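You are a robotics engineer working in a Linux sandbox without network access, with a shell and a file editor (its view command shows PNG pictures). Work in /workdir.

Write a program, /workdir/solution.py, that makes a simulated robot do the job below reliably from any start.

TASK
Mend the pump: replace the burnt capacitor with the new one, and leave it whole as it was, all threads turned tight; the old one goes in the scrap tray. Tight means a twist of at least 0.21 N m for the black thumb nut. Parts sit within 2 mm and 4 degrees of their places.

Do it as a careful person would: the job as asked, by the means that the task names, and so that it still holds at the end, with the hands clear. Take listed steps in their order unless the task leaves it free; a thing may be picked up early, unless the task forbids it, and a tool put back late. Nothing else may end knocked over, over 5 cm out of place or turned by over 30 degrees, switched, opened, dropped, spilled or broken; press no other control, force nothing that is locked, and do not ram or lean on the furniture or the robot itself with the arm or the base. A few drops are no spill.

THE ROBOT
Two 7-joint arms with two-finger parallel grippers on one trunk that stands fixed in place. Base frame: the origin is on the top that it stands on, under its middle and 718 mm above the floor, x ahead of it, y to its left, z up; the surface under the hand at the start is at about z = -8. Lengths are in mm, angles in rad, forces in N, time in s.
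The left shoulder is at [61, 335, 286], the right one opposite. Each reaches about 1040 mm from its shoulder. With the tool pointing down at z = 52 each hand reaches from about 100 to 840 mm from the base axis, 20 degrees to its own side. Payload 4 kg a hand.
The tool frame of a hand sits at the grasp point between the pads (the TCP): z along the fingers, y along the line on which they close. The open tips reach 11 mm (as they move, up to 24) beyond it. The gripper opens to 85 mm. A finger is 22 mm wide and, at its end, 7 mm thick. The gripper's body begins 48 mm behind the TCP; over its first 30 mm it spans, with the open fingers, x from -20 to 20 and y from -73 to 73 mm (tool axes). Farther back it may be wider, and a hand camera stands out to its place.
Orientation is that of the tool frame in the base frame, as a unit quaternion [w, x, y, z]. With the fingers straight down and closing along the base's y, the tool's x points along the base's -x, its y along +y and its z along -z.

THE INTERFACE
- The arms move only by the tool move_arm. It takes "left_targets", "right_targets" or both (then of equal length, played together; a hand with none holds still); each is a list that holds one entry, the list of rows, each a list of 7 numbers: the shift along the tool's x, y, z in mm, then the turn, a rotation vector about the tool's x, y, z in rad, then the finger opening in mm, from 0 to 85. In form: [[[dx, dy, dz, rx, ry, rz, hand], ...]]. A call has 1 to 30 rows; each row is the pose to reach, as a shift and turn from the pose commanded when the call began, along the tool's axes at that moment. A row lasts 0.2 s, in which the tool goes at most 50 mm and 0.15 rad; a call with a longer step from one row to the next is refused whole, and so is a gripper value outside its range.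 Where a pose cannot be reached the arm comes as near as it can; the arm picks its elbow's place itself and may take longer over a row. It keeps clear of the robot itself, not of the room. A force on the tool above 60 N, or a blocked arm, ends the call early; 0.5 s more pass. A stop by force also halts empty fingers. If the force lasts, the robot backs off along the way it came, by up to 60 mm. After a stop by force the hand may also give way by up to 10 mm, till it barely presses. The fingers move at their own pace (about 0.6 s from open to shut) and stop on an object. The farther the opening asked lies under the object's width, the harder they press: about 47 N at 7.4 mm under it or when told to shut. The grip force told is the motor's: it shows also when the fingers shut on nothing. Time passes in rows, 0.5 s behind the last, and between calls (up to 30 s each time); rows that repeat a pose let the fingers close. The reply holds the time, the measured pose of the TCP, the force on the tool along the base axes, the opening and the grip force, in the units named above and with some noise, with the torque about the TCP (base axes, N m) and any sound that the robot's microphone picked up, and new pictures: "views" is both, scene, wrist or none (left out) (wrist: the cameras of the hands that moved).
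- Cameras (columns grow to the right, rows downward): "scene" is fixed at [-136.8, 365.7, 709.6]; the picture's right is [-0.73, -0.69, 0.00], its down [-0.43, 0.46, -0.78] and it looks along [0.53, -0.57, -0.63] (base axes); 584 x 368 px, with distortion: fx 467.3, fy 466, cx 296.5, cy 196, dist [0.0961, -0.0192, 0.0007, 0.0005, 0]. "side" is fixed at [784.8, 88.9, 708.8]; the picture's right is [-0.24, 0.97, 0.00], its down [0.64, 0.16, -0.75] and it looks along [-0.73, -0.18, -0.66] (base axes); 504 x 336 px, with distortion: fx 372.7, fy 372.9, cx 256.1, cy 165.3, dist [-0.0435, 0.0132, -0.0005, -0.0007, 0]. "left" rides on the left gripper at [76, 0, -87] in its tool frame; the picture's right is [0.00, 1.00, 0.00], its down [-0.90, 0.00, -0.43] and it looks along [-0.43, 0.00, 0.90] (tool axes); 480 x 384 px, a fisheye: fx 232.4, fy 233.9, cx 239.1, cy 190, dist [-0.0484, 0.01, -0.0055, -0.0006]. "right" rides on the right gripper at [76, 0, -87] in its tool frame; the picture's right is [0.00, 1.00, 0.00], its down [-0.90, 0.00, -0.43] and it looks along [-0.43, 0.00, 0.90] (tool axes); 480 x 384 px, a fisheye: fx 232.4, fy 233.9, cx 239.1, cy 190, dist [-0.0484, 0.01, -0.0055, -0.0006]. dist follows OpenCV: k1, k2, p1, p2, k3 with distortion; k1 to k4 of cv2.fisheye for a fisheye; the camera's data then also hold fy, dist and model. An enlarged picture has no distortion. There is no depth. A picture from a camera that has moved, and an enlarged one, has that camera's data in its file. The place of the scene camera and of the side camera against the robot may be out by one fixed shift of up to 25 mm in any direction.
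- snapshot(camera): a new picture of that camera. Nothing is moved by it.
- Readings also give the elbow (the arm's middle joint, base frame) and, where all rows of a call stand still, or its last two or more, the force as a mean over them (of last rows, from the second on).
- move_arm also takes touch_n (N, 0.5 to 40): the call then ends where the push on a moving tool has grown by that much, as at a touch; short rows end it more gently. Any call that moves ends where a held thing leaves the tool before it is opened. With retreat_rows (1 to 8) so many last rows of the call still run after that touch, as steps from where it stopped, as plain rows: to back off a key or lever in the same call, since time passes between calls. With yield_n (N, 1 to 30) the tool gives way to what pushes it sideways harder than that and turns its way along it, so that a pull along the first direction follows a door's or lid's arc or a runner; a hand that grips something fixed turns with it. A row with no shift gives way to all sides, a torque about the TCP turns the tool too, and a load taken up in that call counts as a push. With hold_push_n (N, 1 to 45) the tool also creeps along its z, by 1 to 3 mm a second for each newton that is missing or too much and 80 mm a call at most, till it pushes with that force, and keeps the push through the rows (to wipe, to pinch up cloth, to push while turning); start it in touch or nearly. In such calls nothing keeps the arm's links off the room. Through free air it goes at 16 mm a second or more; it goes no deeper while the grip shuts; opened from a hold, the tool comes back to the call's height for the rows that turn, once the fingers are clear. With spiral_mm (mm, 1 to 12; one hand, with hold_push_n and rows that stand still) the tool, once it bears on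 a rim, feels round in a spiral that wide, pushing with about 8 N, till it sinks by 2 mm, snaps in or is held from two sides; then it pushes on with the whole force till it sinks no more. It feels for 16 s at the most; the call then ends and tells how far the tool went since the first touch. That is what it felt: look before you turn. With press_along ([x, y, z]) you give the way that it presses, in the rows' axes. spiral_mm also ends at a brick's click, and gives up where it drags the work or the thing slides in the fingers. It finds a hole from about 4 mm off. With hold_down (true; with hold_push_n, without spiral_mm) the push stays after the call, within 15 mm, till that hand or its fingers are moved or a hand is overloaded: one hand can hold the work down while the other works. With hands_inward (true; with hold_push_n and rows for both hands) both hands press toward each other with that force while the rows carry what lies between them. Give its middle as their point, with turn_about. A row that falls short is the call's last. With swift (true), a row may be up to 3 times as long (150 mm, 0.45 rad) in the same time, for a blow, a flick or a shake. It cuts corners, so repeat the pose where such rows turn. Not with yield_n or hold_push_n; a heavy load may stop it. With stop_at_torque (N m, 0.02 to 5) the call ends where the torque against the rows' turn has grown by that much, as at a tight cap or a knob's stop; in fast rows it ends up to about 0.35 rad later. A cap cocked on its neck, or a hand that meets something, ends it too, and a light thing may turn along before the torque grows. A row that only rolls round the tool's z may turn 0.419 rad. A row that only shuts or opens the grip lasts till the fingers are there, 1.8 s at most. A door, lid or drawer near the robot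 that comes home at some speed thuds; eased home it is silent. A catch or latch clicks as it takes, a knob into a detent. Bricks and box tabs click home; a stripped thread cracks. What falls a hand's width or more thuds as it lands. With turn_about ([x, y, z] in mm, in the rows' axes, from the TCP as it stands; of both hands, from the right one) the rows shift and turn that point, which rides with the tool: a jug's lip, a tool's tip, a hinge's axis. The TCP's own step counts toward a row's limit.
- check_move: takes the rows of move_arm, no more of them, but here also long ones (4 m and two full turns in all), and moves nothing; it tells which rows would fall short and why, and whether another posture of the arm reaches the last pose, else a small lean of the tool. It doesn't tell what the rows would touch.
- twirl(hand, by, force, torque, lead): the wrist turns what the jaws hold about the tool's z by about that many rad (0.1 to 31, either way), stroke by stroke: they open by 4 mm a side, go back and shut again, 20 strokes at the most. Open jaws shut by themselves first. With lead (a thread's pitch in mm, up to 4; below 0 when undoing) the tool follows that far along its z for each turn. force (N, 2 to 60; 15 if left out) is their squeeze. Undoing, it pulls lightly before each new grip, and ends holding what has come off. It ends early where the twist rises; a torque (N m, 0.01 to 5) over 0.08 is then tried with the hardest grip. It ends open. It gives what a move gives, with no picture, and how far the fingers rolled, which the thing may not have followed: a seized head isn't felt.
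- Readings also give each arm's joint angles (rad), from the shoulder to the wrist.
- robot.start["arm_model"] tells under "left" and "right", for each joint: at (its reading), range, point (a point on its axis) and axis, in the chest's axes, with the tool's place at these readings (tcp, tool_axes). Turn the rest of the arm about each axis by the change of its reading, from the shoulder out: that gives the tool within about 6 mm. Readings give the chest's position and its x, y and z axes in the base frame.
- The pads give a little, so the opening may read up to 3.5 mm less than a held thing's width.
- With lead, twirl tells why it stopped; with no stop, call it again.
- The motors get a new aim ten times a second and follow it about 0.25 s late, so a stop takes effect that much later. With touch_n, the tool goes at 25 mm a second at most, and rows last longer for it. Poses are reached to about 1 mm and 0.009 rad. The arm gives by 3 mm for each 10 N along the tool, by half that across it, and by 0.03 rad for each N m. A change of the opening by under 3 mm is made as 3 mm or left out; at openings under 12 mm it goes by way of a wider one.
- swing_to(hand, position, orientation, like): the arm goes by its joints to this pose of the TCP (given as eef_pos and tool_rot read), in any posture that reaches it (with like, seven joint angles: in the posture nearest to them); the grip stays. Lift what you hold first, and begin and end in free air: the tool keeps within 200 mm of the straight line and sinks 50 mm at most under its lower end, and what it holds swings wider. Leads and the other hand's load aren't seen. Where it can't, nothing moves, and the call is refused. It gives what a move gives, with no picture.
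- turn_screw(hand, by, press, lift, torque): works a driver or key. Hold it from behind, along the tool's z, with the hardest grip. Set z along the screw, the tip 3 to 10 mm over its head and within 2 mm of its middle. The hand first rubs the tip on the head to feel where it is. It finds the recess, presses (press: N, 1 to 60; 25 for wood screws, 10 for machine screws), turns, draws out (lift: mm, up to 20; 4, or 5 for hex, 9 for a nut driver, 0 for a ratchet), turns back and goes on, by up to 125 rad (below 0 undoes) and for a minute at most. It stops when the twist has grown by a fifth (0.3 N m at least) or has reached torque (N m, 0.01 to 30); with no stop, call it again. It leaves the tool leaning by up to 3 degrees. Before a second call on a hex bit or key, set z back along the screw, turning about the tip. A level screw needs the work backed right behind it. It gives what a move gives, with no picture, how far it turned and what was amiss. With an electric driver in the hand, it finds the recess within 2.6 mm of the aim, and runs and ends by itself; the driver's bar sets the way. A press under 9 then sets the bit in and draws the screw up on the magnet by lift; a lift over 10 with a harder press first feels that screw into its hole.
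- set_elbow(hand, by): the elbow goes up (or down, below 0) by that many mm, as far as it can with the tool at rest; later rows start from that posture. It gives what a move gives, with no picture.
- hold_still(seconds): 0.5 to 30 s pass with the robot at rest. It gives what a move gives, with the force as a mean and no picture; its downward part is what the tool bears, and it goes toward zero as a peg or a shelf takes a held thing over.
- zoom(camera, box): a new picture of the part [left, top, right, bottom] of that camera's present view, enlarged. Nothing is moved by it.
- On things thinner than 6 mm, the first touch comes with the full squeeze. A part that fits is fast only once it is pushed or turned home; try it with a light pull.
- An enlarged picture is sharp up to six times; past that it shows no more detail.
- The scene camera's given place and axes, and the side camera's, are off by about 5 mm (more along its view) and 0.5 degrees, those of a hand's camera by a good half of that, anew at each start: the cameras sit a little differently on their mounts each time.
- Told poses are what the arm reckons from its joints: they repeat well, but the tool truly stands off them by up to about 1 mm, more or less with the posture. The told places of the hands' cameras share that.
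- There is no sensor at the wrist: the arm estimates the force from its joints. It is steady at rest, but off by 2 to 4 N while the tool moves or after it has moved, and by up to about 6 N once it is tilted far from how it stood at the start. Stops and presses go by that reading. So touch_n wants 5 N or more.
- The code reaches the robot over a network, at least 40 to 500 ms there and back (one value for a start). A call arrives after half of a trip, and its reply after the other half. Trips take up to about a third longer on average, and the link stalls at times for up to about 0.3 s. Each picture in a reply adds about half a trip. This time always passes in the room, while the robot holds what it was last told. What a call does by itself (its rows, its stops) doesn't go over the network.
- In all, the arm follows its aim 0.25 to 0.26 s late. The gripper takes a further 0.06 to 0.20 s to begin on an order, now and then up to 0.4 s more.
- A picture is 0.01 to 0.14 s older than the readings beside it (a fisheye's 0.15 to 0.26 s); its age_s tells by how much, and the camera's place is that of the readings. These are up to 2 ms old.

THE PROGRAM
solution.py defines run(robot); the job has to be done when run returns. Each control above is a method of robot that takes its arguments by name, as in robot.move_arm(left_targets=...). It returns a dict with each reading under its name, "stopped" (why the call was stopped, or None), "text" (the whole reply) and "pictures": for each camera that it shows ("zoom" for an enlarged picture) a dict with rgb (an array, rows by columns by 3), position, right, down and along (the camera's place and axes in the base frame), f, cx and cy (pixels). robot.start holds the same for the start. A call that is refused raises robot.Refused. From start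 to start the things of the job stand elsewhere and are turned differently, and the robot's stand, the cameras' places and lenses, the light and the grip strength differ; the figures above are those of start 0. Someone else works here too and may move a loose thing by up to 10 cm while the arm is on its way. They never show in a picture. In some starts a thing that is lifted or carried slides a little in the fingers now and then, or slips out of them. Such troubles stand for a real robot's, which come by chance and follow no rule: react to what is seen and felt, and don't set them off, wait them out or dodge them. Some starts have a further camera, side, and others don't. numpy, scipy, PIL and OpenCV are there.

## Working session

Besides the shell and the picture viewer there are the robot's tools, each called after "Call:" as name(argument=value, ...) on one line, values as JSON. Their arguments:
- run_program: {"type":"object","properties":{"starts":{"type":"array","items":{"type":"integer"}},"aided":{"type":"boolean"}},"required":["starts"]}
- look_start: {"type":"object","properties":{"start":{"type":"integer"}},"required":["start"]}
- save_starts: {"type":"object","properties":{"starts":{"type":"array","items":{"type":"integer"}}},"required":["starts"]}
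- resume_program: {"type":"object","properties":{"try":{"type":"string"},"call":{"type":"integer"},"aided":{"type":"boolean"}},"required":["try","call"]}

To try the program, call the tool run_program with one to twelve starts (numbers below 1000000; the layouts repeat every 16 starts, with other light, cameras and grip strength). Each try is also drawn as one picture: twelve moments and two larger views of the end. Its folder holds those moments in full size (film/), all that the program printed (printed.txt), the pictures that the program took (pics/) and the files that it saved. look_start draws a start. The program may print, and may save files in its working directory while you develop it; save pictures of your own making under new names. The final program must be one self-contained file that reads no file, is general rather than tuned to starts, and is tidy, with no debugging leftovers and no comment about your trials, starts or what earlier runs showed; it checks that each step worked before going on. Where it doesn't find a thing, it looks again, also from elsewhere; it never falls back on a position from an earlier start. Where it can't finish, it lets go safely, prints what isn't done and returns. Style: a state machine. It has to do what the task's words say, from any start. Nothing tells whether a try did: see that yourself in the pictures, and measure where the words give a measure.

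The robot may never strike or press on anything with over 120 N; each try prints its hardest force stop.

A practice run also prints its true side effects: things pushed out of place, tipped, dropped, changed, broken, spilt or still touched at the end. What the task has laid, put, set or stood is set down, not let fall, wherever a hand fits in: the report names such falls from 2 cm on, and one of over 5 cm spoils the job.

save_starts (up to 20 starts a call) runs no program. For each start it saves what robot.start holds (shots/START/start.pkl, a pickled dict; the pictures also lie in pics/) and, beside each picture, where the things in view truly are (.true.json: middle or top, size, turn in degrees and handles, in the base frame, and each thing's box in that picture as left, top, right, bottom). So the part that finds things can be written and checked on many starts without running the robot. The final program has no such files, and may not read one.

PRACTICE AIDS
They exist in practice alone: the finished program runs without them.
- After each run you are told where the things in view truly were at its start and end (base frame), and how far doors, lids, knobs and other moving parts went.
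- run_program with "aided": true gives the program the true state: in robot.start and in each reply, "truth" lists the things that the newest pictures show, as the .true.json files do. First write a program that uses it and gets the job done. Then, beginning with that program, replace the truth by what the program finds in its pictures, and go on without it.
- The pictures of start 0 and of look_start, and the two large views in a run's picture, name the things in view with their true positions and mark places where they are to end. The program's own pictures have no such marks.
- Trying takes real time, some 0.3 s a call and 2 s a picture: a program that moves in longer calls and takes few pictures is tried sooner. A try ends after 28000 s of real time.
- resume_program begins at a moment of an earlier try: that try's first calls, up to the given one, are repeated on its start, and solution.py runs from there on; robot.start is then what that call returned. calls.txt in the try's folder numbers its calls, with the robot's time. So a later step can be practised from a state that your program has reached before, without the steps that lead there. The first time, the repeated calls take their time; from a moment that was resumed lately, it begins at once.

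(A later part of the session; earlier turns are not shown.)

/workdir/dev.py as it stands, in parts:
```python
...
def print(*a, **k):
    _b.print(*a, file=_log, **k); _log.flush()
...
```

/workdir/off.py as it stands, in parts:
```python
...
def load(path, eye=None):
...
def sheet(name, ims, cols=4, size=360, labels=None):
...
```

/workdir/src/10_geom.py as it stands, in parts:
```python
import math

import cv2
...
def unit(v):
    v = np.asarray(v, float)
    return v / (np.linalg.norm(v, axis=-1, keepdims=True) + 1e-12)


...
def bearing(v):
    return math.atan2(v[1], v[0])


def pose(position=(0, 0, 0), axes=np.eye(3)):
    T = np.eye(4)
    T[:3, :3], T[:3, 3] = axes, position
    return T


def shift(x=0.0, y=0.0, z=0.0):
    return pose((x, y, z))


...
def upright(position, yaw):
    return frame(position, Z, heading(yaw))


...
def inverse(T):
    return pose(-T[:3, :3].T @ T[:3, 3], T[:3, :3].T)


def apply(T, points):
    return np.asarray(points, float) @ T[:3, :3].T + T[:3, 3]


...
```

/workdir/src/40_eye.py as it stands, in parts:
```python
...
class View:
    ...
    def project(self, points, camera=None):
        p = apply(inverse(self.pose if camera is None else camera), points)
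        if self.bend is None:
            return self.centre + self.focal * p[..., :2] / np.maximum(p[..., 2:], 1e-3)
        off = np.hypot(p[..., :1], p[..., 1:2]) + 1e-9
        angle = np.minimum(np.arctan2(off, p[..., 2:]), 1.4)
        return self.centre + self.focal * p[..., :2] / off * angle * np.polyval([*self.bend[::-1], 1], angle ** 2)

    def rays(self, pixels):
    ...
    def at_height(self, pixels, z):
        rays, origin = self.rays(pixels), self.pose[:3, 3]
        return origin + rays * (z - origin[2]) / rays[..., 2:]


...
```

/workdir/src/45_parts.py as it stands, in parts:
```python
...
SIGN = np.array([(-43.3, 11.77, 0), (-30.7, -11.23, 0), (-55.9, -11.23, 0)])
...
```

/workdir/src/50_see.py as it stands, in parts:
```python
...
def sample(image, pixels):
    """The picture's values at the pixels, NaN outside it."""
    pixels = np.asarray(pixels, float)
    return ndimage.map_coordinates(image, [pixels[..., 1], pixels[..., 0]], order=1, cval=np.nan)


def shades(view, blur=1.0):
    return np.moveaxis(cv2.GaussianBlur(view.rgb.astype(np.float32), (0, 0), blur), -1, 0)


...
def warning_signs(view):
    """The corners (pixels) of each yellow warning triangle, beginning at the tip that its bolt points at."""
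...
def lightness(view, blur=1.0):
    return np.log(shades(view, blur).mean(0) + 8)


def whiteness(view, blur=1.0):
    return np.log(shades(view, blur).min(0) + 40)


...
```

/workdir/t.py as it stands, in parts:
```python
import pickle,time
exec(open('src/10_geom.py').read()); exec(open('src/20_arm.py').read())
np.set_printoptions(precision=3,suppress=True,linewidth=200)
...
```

```bash
cd /workdir && cat > truth.py <<'EOF'
import json, glob, pickle
def truth(s):
    seen = {}
    for f in glob.glob(f'/workdir/shots/{s}/pics/*.true.json'):
        for t in json.load(open(f))['things']:
            if 'centre' in t: seen[t['name']] = t
    for f in sorted(glob.glob(f'/workdir/runs/0*_start{s}/[sv]*.pkl')):
        d = pickle.load(open(f, 'rb')).get('truth') or {}
        if isinstance(d, dict) and 'things' in d: d = d['things']
        if isinstance(d, list): d = {a['name']: a for a in d}
        for k, v in d.items():
            if 'centre' in v: seen.setdefault(k, v)
    return seen
EOF
cat > t/a.py <<'EOF'
import sys; sys.path.insert(0, '/workdir')
from off import *
from truth import truth
for s in list(range(4, 16)) + [16, 17, 18, 20, 24]:
    t = truth(s)
    print(s, *[(np.round(t[k]['centre']).astype(int).tolist(), np.round(t[k]['size']).astype(int).tolist(), round(t[k].get('yaw', 0))) if k in t else '-' for k in ('water pump leaflet', 'scrap tray', 'new capacitor')], t['blue water pump']['size'][0], t['blue water pump'].get('foot_top_z'))
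v = load('runs/011_start15/v179_fit_cover_zl'); print(warning_signs(v), v.project(apply(v.tool @ v.grasp, SIGN * v.size)))
d = pickle.load(open('runs/008_start4/s0left.pkl', 'rb')); print(d.keys())
EOF
python3 t/a.py
```

```text
4 - - ([16, 66, 6], [32, 32, 65], 69) 243.0 [-10.0, 200.0]
5 ([474, -90, 115], [389, 178, 246], -85) ([303, -297, 4], [98, 88, 26], -81) ([307, 75, 6], [29, 29, 59], -143) 221.0 [-9.0, 181.0]
6 ([453, -42, 122], [407, 187, 257], -100) ([243, -222, 5], [98, 85, 25], -73) ([373, 149, 8], [30, 30, 61], 146) 229.0 [-7.0, 190.0]
7 ([477, -10, 118], [390, 179, 246], -80) ([286, -289, 7], [105, 84, 27], -58) ([245, 219, 11], [30, 30, 59], 132) 223.0 [-6.0, 186.0]
8 - - ([-9, -88, 14], [30, 30, 61], -93) 229.0 [-1.0, 196.0]
9 ([461, 10, 120], [392, 180, 247], -77) ([254, -263, 9], [96, 89, 27], -104) ([289, 163, 12], [29, 29, 57], 76) 215.0 [-5.0, 181.0]
10 ([471, -9, 126], [400, 184, 253], -91) ([260, -241, 12], [94, 90, 26], -85) ([290, 211, 13], [29, 29, 57], -10) 215.0 [-1.0, 184.0]
11 ([483, -113, 126], [402, 185, 254], -77) ([314, -347, 10], [101, 85, 24], -62) ([303, 78, 13], [29, 29, 59], -19) 221.0 [-2.0, 189.0]
12 ([469, -48, 131], [414, 190, 261], -77) ([298, -288, 12], [94, 91, 25], -52) ([155, 151, 17], [29, 29, 58], 155) 219.0 [-1.0, 189.0]
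13 ([476, 34, 125], [397, 182, 251], -84) ([288, -216, 12], [92, 86, 27], -97) ([207, 297, 13], [30, 30, 59], 86) 223.0 [-1.0, 191.0]
14 ([456, -208, 130], [418, 192, 264], -95) ([226, -419, 11], [105, 88, 28], -73) ([340, 173, 12], [30, 30, 60], 49) 225.0 [-3.0, 191.0]
15 ([462, -7, 123], [390, 179, 246], -78) ([283, -257, 12], [102, 86, 27], -73) ([244, 141, 13], [28, 28, 56], -99) 212.0 [-1.0, 182.0]
16 ([505, -14, 118], [394, 181, 249], -79) ([355, -207, 5], [97, 91, 24], -81) ([275, 95, 6], [28, 28, 56], -91) 211.0 [-8.0, 175.0]
17 ([461, 74, 121], [395, 181, 250], -81) ([247, -156, 7], [102, 92, 25], -52) ([220, 168, 9], [28, 28, 56], -69) 210.0 [-5.0, 176.0]
18 ([467, -90, 125], [401, 184, 253], -102) ([191, -277, 11], [101, 89, 27], -100) ([265, 233, 11], [29, 29, 57], 117) 215.0 [-3.0, 183.0]
20 - - ([16, 66, 6], [32, 32, 65], 69) 243.0 [-10.0, 200.0]
24 - - ([-9, -88, 14], [30, 30, 61], -93) 229.0 [-1.0, 196.0]
[array([[273.33, 181.34],
       [270.55, 232.47],
       [204.32, 208.6 ]], dtype=float32)] [[207.83 209.22]
 [275.33 182.62]
 [272.53 232.51]]
dict_keys(['tool', 'told', 'focal', 'centre', 'bend', 'hand', 'correction', 'mount', 'width', 'joints', 'other_tool', 'other_joints', 'other_width', 'truth'])
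```

```bash
cd /workdir && cat > src/55_find.py <<'EOF'


# ---------------------------------------------------------------- searching wide pictures

def redness(view):
    r, g, b = shades(view, 0.7)
    return 2.5 * (r - g) / (r + g + b + 30)


def warmth(view):
    r, g, b = shades(view, 0.7)
    return 4 * np.minimum(r - b, 2 * (g - b)) / (r + g + b + 30)


def paleness(view):
    return whiteness(view, 0.7)


def darkness(view):
    return -lightness(view, 0.7)


def patches(view, image, height, length, width):
    """The oblongs (x, y, yaw) of about that size that stand out of the picture, once for each level that shows them."""
    found = []
    for level in np.arange(*np.percentile(image, [20, 99.99]), 0.04):
        for outline in cv2.findContours((image > level).astype(np.uint8), cv2.RETR_LIST, cv2.CHAIN_APPROX_SIMPLE)[0]:
            if len(outline) < 4 or cv2.contourArea(outline, oriented=True) > -12:
                continue
            points = np.float32(view.at_height(outline[:, 0], height)[:, :2])
            middle, sides, angle = cv2.minAreaRect(points)
            if (np.abs(np.log(np.sort(sides) / (width, length) + 1e-9)).max() < 0.22
                    and cv2.contourArea(points) > 0.68 * np.prod(sides)):
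                found.append((*middle, math.radians(angle + 90 * (sides[1] > sides[0]))))
    return np.reshape(found, (-1, 3))


def candidates(views, feature, height, length, width):
    """Poses of oblongs at that height and how plain each is, the best first; those that views agree on count most."""
    votes = [patches(view, feature(view), height, length, width) for view in views]
    weights = np.concatenate([[(np.linalg.norm(own[:, :2] - vote[:2], axis=1) < 0.4 * width).sum() ** -0.5 for vote in own]
                              for own in votes])
    votes, found = np.vstack(votes), []
    while weights.any() and len(found) < 8:
        near = (np.linalg.norm(votes[:, None, :2] - votes[:, :2], axis=-1) < 0.5 * width) * weights
        group = near[near.sum(1).argmax()]
        yaw = np.angle(np.exp(4j * votes[:, 2]) @ group) / 4
        yaw += math.pi / 2 * (np.cos(2 * (votes[:, 2] - yaw)) @ group < 0)
        found.append((upright([*group @ votes[:, :2] / group.sum(), height], yaw), group.sum()))
        weights = weights * (group == 0)
    return found


def find_leaflet(views, table):
    """The pose of the middle of the leaflet's foot (it leans toward y), and how plainly it stands out."""
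    cell = 12.0
    across = np.arange(-900, 901, cell)
    slopes = np.arange(12, LEAFLET_LENGTH + 30, 24.0)
    grid = np.stack(np.broadcast_arrays(across[:, None], across, table + LEAFLET_RISE[2] * slopes[:, None, None]), -1)
    bright = np.zeros(grid.shape[:3], np.float32)
    for view in views:
        image = cv2.morphologyEx(paleness(view), cv2.MORPH_CLOSE, np.ones((9, 9)))
        image = np.clip((image - np.percentile(image, 50)) / 0.6, 0, 1)
        bright += np.nan_to_num(sample(image, view.project(grid)), nan=0.3) / len(views)
    sides = np.arange(-LEAFLET_WIDTH / 2 - 24, LEAFLET_WIDTH / 2 + 25, cell)
    best = (-np.inf, None)
    for yaw in np.radians(np.arange(0, 360, 3)):
        total = 0
        for layer, slope in zip(bright, slopes):
            inside = (np.abs(sides) < LEAFLET_WIDTH / 2) & (slope < LEAFLET_LENGTH)
            kernel = np.zeros((61, 61), np.float32)
            cells = apply(upright((0, 0, 0), yaw), sides[:, None] * X + slope * LEAFLET_RISE) / cell + 30.5
            np.add.at(kernel, tuple(cells[:, :2].astype(int).T), np.where(inside, 1 / 420, -1 / 100))
            total = total + cv2.filter2D(layer, -1, kernel, borderType=cv2.BORDER_CONSTANT)
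        i, k = np.unravel_index(total.argmax(), total.shape)
        best = max(best, (total[i, k], upright((across[i], across[k], table), yaw)), key=lambda pair: pair[0])
    return best[::-1]
EOF
cat >> src/45_parts.py <<'EOF'

LEAFLET_WIDTH, LEAFLET_LENGTH, LEAFLET_RISE = 402.0, 314.0, unit([0, 0.587, 0.81])
EOF
cat > t/sv.py <<'EOF'
import sys; sys.path.insert(0, '/workdir')
from off import *
from truth import truth
import time
def survey_views(s):
    for pat in (f'runs/011_start{s}/v0[01]*_s*.png', f'runs/009_start{s}/s*.png', f'runs/008_start{s}/s*.png'):
        fs = sorted(glob.glob(pat))
        if fs: return [load(f) for f in fs]
if __name__ == '__main__':
  for s in map(int, sys.argv[1:]):
    views = survey_views(s); t = truth(s); print('start', s, len(views))
    for name, key, f, h, L, W in (('cover', 'grey terminal cover', paleness, 178, 98, 60), ('tray', 'scrap tray', redness, 14, 102, 92), ('block', 'spares block', warmth, 4, 66, 66), ('new', 'new capacitor', paleness, 11, 52, 30)):
        t0 = time.time(); c = candidates(views, f, h, L, W)
        tr = np.array(t[key]['centre'][:2]) if key in t else np.array([1e4, 0])
        print('   ', name, ' '.join((f"[*{np.linalg.norm(T[:2,3]-tr):.0f}mm {w:.1f}]" if np.linalg.norm(T[:2, 3] - tr) < 25 else f"({T[0,3]:.0f},{T[1,3]:.0f} {w:.1f})") for T, w in c[:5]), f'{time.time()-t0:.1f}s')
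    t0 = time.time(); L, w = find_leaflet(views, -5)
    m = apply(L, LEAFLET_RISE * LEAFLET_LENGTH / 2); tl = t.get('water pump leaflet')
    print('    leaflet', m, round(math.degrees(bearing(L[:3, 0]))), round(w, 2), tl and (tl['centre'], tl['yaw']), f'{time.time()-t0:.1f}s')
EOF
export OMP_NUM_THREADS=1; (python3 t/sv.py 0 1 2 3 4 5 6 7 > /tmp/a.txt 2>&1 &  python3 t/sv.py 8 9 10 11 12 13 14 15 > /tmp/b.txt 2>&1; wait); cat /tmp/a.txt /tmp/b.txt
```

```text
start 0 6
    cover [*11mm 2.2] (537,-511 2.0) (-126,-174 1.4) (497,-456 1.0) (237,-458 1.0) 0.5s
    tray [*1mm 24.2] (254,131 1.0) 0.2s
    block [*2mm 22.3] (949,20 1.7) (938,-54 1.0) (760,231 1.0) (297,-735 1.0) 0.4s
    new [*7mm 8.6] (486,-139 5.4) (382,524 3.0) (160,-1064 2.6) (254,9 2.0) 0.5s
    leaflet [381.99 273.02 122.13] 69 0.39 ([505.0, -13.0, 118.0], -79.0) 2.2s
start 1 8
    cover [*2mm 11.5] (209,-463 2.0) (-21,881 2.0) (792,-38 1.4) (-181,390 1.4) 0.6s
    tray [*3mm 24.2] 0.3s
    block [*1mm 22.4] 0.5s
    new [*8mm 8.8] (196,101 3.5) (430,-38 2.6) (-270,134 2.0) (312,-719 1.4) 0.6s
    leaflet [458.41 377.01 122.13] -171 0.36 ([461.0, 74.0, 121.0], -81.0) 2.3s
start 2 8
    cover [*2mm 16.7] (872,-191 2.7) (487,518 2.0) (928,-73 2.0) (880,-47 1.7) 0.6s
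    tray [*2mm 19.3] (301,895 1.7) (324,165 1.4) (735,1262 1.4) (823,702 1.0) 0.3s
    block [*1mm 19.8] (308,906 1.0) (965,-123 1.0) (205,113 1.0) 0.6s
    new [*6mm 21.5] (392,-199 4.0) (198,-269 3.0) (251,42 2.8) (1019,232 2.2) 0.6s
    leaflet [543.54 250.35 122.13] 132 0.37 ([467.0, -90.0, 125.0], -103.0) 2.3s
start 3 6
    cover [*1mm 5.8] (143,-169 1.4) (287,823 1.4) (670,-175 1.4) (34,-150 1.4) 0.5s
    tray [*3mm 24.8] (-113,-527 1.0) 0.2s
    block [*3mm 17.1] (155,64 1.0) (171,-779 1.0) (783,677 1.0) 0.4s
    new [*0mm 21.8] (401,-194 4.8) (395,-222 3.4) (100,59 2.4) (128,58 1.7) 0.5s
    leaflet [457.91 161.83 122.13] 63 0.45 ([468.0, -89.0, 117.0], -102.0) 2.3s
start 4 6
    cover [*2mm 5.1] (359,-777 3.0) (-139,-588 1.4) (158,-190 1.0) (14,466 1.0) 0.5s
    tray (120,631 12.3) (35,195 7.6) (81,-519 3.5) (322,-995 1.4) 0.2s
    block (30,198 17.1) (78,-525 1.7) (-185,-778 1.4) (232,483 1.0) (574,1424 1.0) 0.4s
    new [*9mm 9.6] (120,-31 2.0) (157,305 2.0) (176,337 1.7) (201,307 1.7) 0.5s
    leaflet [ 69.63 364.38 122.13] -174 0.22 None 2.3s
start 5 7
    cover [*7mm 7.4] (620,447 2.0) (81,680 2.0) (-52,774 1.7) (735,110 1.4) 0.5s
    tray [*1mm 23.8] (274,116 3.4) (-223,1182 1.7) 0.3s
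    block [*5mm 23.7] (177,-172 2.2) (111,-278 1.0) (-225,1182 1.0) 0.5s
    new [*6mm 20.4] (433,-199 2.0) (432,-219 2.0) (641,-996 1.0) (587,-1610 1.0) 0.5s
    leaflet [499.18 292.   122.13] 177 0.41 ([474.0, -90.0, 115.0], -85.0) 2.2s
start 6 6
    cover [*1mm 10.8] (88,944 2.0) (862,10 1.4) (109,-184 1.0) (304,-598 1.0) 0.5s
    tray [*3mm 24.7] (273,172 3.0) 0.2s
    block [*4mm 23.2] (169,101 1.4) 0.5s
    new [*6mm 14.3] (379,-154 4.4) (161,98 2.0) (144,92 1.7) (971,556 1.4) 0.5s
    leaflet [445.91 197.83 122.13] 63 0.45 ([453.0, -42.0, 122.0], -100.0) 2.2s
start 7 8
    cover [*2mm 9.8] (776,-111 1.7) (-14,798 1.7) (794,587 1.4) (698,268 1.0) 0.7s
    tray [*3mm 28.1] (-56,845 3.5) (215,158 2.0) (782,22 1.0) (-406,-1251 1.0) 0.3s
    block [*1mm 22.5] (950,88 2.8) (958,159 1.0) (376,-511 1.0) 0.6s
    new [*2mm 19.1] (456,-132 4.7) (246,20 3.7) (269,21 2.0) (573,1104 1.0) 0.6s
    leaflet [475.18 328.   122.13] 177 0.35 ([477.0, -10.0, 118.0], -80.0) 2.3s
start 8 6
    cover [*6mm 7.3] (137,186 2.8) (284,481 2.4) (485,-639 2.2) (484,-861 2.0) 0.5s
    tray (11,210 16.1) (44,-191 3.8) (961,1062 1.0) (362,680 1.0) 0.2s
    block (40,-195 11.4) (127,-78 1.0) 0.4s
    new [*7mm 8.2] (129,-46 2.0) (877,-1136 1.7) [*10mm 1.7] (106,-31 1.4) 0.5s
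    leaflet [781.91  -5.83 122.13] 117 0.2 None 2.2s
start 9 8
    cover [*4mm 10.8] (890,178 2.0) (667,316 1.7) (-207,523 1.7) 0.7s
    tray [*2mm 25.9] (229,159 2.0) 0.4s
    block [*3mm 26.3] (209,30 2.0) (969,177 1.4) (944,207 1.0) 0.7s
    new [*6mm 23.1] (441,-112 2.4) (432,-98 1.7) (189,-0 1.7) (140,-93 1.7) 0.7s
    leaflet [470.41 341.01 122.13] -171 0.36 ([461.0, 10.0, 120.0], -77.0) 2.3s
start 10 8
    cover [*4mm 14.9] (-47,899 2.4) (97,-172 1.4) (125,863 1.4) (361,309 1.0) 0.6s
    tray [*1mm 27.8] (251,208 5.0) (104,945 2.6) 0.3s
    block [*3mm 20.9] (99,1299 2.6) (2044,16 1.0) 0.6s
    new [*2mm 19.5] (420,-125 3.9) (276,70 3.7) (460,550 2.0) (250,73 2.0) 0.6s
    leaflet [493.94 403.79 122.13] 30 0.37 ([471.0, -9.0, 126.0], -91.0) 2.3s
start 11 6
    cover [*3mm 7.2] (909,87 2.4) (534,-531 2.0) (766,-314 1.0) (284,781 1.0) 0.5s
    tray [*1mm 24.0] (239,94 2.4) 0.3s
    block [*2mm 23.9] (942,-70 1.4) (992,86 1.0) (953,125 1.0) (501,127 1.0) 0.5s
    new [*3mm 20.7] (459,-225 2.2) (475,-253 2.0) (1232,-104 1.4) (345,-1380 1.0) 0.5s
    leaflet [422.98 237.99 122.13] 159 0.44 ([483.0, -113.0, 126.0], -77.0) 2.2s
start 12 8
    cover [*3mm 11.7] (905,127 2.2) (536,-523 2.2) (599,-490 1.0) (785,101 1.0) 0.7s
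    tray [*2mm 28.6] (202,102 2.0) 0.3s
    block [*2mm 12.0] 0.7s
    new [*5mm 15.1] (452,-176 6.1) (191,-45 1.7) (156,-37 1.7) (-47,295 1.4) 0.6s
    leaflet [453.63 316.38 122.13] -174 0.33 ([469.0, -48.0, 131.0], -77.0) 2.3s
start 13 8
    cover [*2mm 13.0] (883,189 5.0) (108,-177 2.7) (-80,834 2.6) (719,290 1.7) 0.7s
    tray [*3mm 28.2] (206,221 4.0) (-283,1301 3.0) 0.3s
    block [*2mm 23.8] (201,308 2.4) (263,97 1.0) 0.7s
    new [*9mm 25.1] (445,-87 4.7) (249,98 4.0) (449,-120 2.0) (208,95 2.0) 0.7s
    leaflet [494.98 410.01 122.13] 21 0.41 ([476.0, 34.0, 125.0], -84.0) 2.3s
start 14 8
    cover [*2mm 10.0] (765,-16 2.2) (6,857 2.2) (585,269 1.7) (434,632 1.4) 0.7s
    tray [*2mm 22.9] (157,758 3.2) (173,1200 1.7) 0.3s
    block (236,27 20.2) (239,-308 1.4) (212,-88 1.0) (243,-234 1.0) 0.6s
    new [*7mm 20.1] (394,-315 2.2) (393,-342 2.2) (743,-38 1.4) (757,-1152 1.0) 0.7s
    leaflet [ 470.02 -323.6   122.13] 141 0.37 ([456.0, -208.0, 130.0], -95.0) 2.3s
start 15 8
    cover [*2mm 14.3] (-64,217 1.7) (888,186 1.4) (693,283 1.4) (864,211 1.4) 0.6s
    tray [*7mm 26.5] (-420,1220 1.7) (192,187 1.0) 0.3s
    block [*4mm 22.9] 0.7s
    new [*7mm 20.7] (442,-131 5.3) (234,-26 3.5) (197,-23 1.4) (846,825 1.4) 0.6s
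    leaflet [451.18 328.   122.13] 177 0.42 ([462.0, -7.0, 123.0], -78.0) 2.3s
```

```bash
cd /workdir && python3 - <<'EOF'
s = open('src/55_find.py').read()
s = s[:s.index('def find_leaflet')] + '''def landmarks(views):
    """Places in space that two of the views show alike."""
    sift, seen, places = cv2.SIFT_create(contrastThreshold=0.03), [], [np.zeros((0, 3))]
    for view in views:
        keys, looks = sift.detectAndCompute(cv2.cvtColor(view.rgb, cv2.COLOR_RGB2GRAY), None)
        if len(keys) > 1:
            seen.append((view.pose[:3, 3], view.rays([key.pt for key in keys]), looks))
    for (a, a_rays, a_looks), (b, b_rays, b_looks) in itertools.combinations(seen, 2):
        pairs = [(m.queryIdx, m.trainIdx) for m, n in cv2.BFMatcher().knnMatch(a_looks, b_looks, k=2)
                 if m.distance < 0.85 * n.distance]
        i, k = np.reshape(pairs, (-1, 2)).astype(int).T
        u, v = a_rays[i], b_rays[k]
        normal = np.cross(u, v)
        square = (normal ** 2).sum(1) + 1e-9
        s, t = ((np.cross(b - a, w) * normal).sum(1) / square for w in (v, u))
        p, q = a + s[:, None] * u, b + t[:, None] * v
        places.append((p + q)[(square > 0.02) & (np.minimum(s, t) > 120) & (np.linalg.norm(p - q, axis=1) < 9)] / 2)
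    return np.vstack(places)


def find_leaflet(points):
    """The pose of the middle of the leaflet's foot (it leans toward y), and how many of the points lie on it."""
    best = (0, None)
    for yaw in np.radians(np.arange(0, 360, 2)):
        along, depth, height = (points @ upright((0, 0, 0), yaw)[:3, :3]).T
        foot = depth - height * LEAFLET_LEAN
        near = (np.abs(foot[:, None] - foot) < 9) & (np.abs(along[:, None] - along) < 0.7 * LEAFLET_WIDTH)
        group = near[near.sum(1).argmax()]
        if group.sum() > best[0]:
            best = (group.sum(), upright((0, 0, 0), yaw) @ shift(np.percentile(along[group], [2, 98]).mean(), foot[group].mean()), np.ptp(np.percentile(along[group], [2, 98])))
    return best
'''
open('src/55_find.py', 'w').write(s)
s = open('src/45_parts.py').read()
s = s.replace("LEAFLET_WIDTH, LEAFLET_LENGTH, LEAFLET_RISE = 402.0, 314.0, unit([0, 0.587, 0.81])", "LEAFLET_WIDTH, LEAFLET_LEAN = 402.0, 0.726")
open('src/45_parts.py', 'w').write(s)
s = open('src/10_geom.py').read().replace('import math\n', 'import itertools\nimport math\n', 1)
open('src/10_geom.py', 'w').write(s)
EOF
cat > t/lf.py <<'EOF'
import sys; sys.path.insert(0, '/workdir'); sys.path.insert(0, '/workdir/t')
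from sv import *
import matplotlib
for s in map(int, sys.argv[1:]):
    views = survey_views(s); t = truth(s); t0 = time.time()
    p = landmarks(views); c = np.array(t['grey terminal cover']['centre'])
    p = p[(p[:, 2] > 15) & (p[:, 2] < 270) & (np.linalg.norm(p[:, :2] - c[:2], axis=1) > 140)]
    n, L, w = find_leaflet(p); m = apply(L, [0, 125 * .726, 125]); tl = t.get('water pump leaflet')
    d = tl and (inverse(upright(tl['centre'], math.radians(tl['yaw']))) @ pose(m, L[:3, :3]))
    print(s, len(p), n, 'width', round(w), m, round(math.degrees(bearing(L[:3, 0]))), 'err', tl and (d[:3, 3], round(math.degrees(bearing(d[:3, 0])))), f'{time.time()-t0:.1f}s')
EOF
sed -i '/import matplotlib/d' t/lf.py; export OMP_NUM_THREADS=1; (python3 t/lf.py 0 1 2 3 4 5 6 7 > /tmp/a.txt 2>&1 &  python3 t/lf.py 8 9 10 11 12 13 14 15 > /tmp/b.txt 2>&1; wait); cat /tmp/a.txt /tmp/b.txt
```

```text
0 383 176 width 354 [482.15 -12.71 125.  ] -78 err (array([ -4.64, -22.37,   7.  ]), 1) 0.5s
1 519 252 width 357 [434.16  73.51 125.  ] -80 err (array([ -3.72, -26.59,   4.  ]), 1) 0.7s
2 280 151 width 376 [443.99 -82.39 125.  ] -100 err (array([ -2.24, -24.14,  -0.  ]), 3) 0.7s
3 609 314 width 353 [458.21 -88.93 125.  ] -102 err (array([ 1.97, -9.59,  8.  ]), 0) 0.9s
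4 23 7 width 370 [ 26.38 -20.02 125.  ] -112 err None 0.3s
5 426 236 width 350 [456.84 -79.48 125.  ] -84 err (array([-11.98, -16.17,  10.  ]), 1) 0.5s
6 532 241 width 362 [427.18 -37.87 125.  ] -96 err (array([  0.42, -26.15,   3.  ]), 4) 0.6s
7 409 210 width 350 [458.42  -7.45 125.  ] -78 err (array([ -5.74, -17.86,   7.  ]), 2) 0.8s
8 8 4 width 169 [-79.63 -11.64 125.  ] 0 err None 0.4s
9 417 162 width 357 [441.24  10.51 125.  ] -74 err (array([ -4.95, -19.14,   5.  ]), 3) 0.7s
10 522 211 width 352 [446.01  -7.29 125.  ] -86 err (array([ -1.27, -25.01,  -1.  ]), 5) 0.6s
11 360 188 width 373 [ 456.51 -117.34  125.  ] -74 err (array([ -1.73, -26.79,  -1.  ]), 3) 0.6s
12 402 169 width 375 [440.47 -48.86 125.  ] -74 err (array([ -5.58, -27.99,  -6.  ]), 3) 0.7s
13 445 240 width 360 [451.45  37.14 125.  ] -84 err (array([ -5.69, -24.09,  -0.  ]), 0) 0.7s
14 547 284 width 378 [ 433.07 -201.18  125.  ] -92 err (array([ -4.8 , -23.43,  -5.  ]), 3) 0.8s
15 304 165 width 321 [435.83   1.68 125.  ] -74 err (array([-13.93, -23.79,   2.  ]), 4) 0.7s
```

```bash
cd /workdir && cat > t/lf2.py <<'EOF'
import sys; sys.path.insert(0, '/workdir'); sys.path.insert(0, '/workdir/t')
from sv import *
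ims = []
for s in map(int, sys.argv[1:]):
    views = survey_views(s); t = truth(s)
    p = landmarks(views); c = np.array(t['grey terminal cover']['centre']); z0 = t['blue water pump']['foot_top_z'][0]
    p = p[(p[:, 2] > 15) & (p[:, 2] < 270) & (np.linalg.norm(p[:, :2] - c[:2], axis=1) > 140)]
    tl = t['water pump leaflet']; L = upright([*tl['centre'][:2], z0], math.radians(tl['yaw'])); q = apply(inverse(L), p)
    k = (np.abs(q[:, 0]) < 210) & (np.abs(q[:, 1] + 90 - .6 * q[:, 2]) < 40)
    r = least_squares(lambda x: q[k, 1] - x[0] - x[1] * q[k, 2] - x[2] * q[k, 0], [-90, .6, 0], loss='cauchy', f_scale=2).x
    print(s, r, tl['size'], np.percentile(q[k, 2], [2, 98]))
    g = np.mgrid[300:-30:-1.5, -240:240:1.5]; pts = apply(L, np.stack([g[1], r[0] + r[1] * g[0] + r[2] * g[1], g[0]], -1))
    v = views[3]; px = v.project(pts).astype(np.float32); ims.append(cv2.remap(v.rgb[:, :, ::-1], px[..., 0], px[..., 1], 1))
ims = ims[:2] + [cv2.imread(f) for f in glob.glob('shots/4/pics/*scene.png') + glob.glob('shots/8/pics/*scene.png') + glob.glob('shots/4/pics/*side.png') + glob.glob('shots/8/pics/*side.png')]
sheet('a', ims, 3, 500)
EOF
python3 t/lf2.py 1 13 3 14 6
```

```text
1 [-92.32   0.56  -0.01] [395.0, 181.0, 250.0] [ 25.49 239.9 ]
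13 [-94.98   0.59  -0.02] [397.0, 182.0, 251.0] [ 20.6  251.45]
3 [-91.84   0.56  -0.01] [388.0, 178.0, 245.0] [ 25.48 213.92]
14 [-96.2    0.57   0.01] [418.0, 192.0, 264.0] [ 25.19 232.07]
6 [-96.11   0.55   0.  ] [407.0, 187.0, 257.0] [ 27.45 236.35]
```

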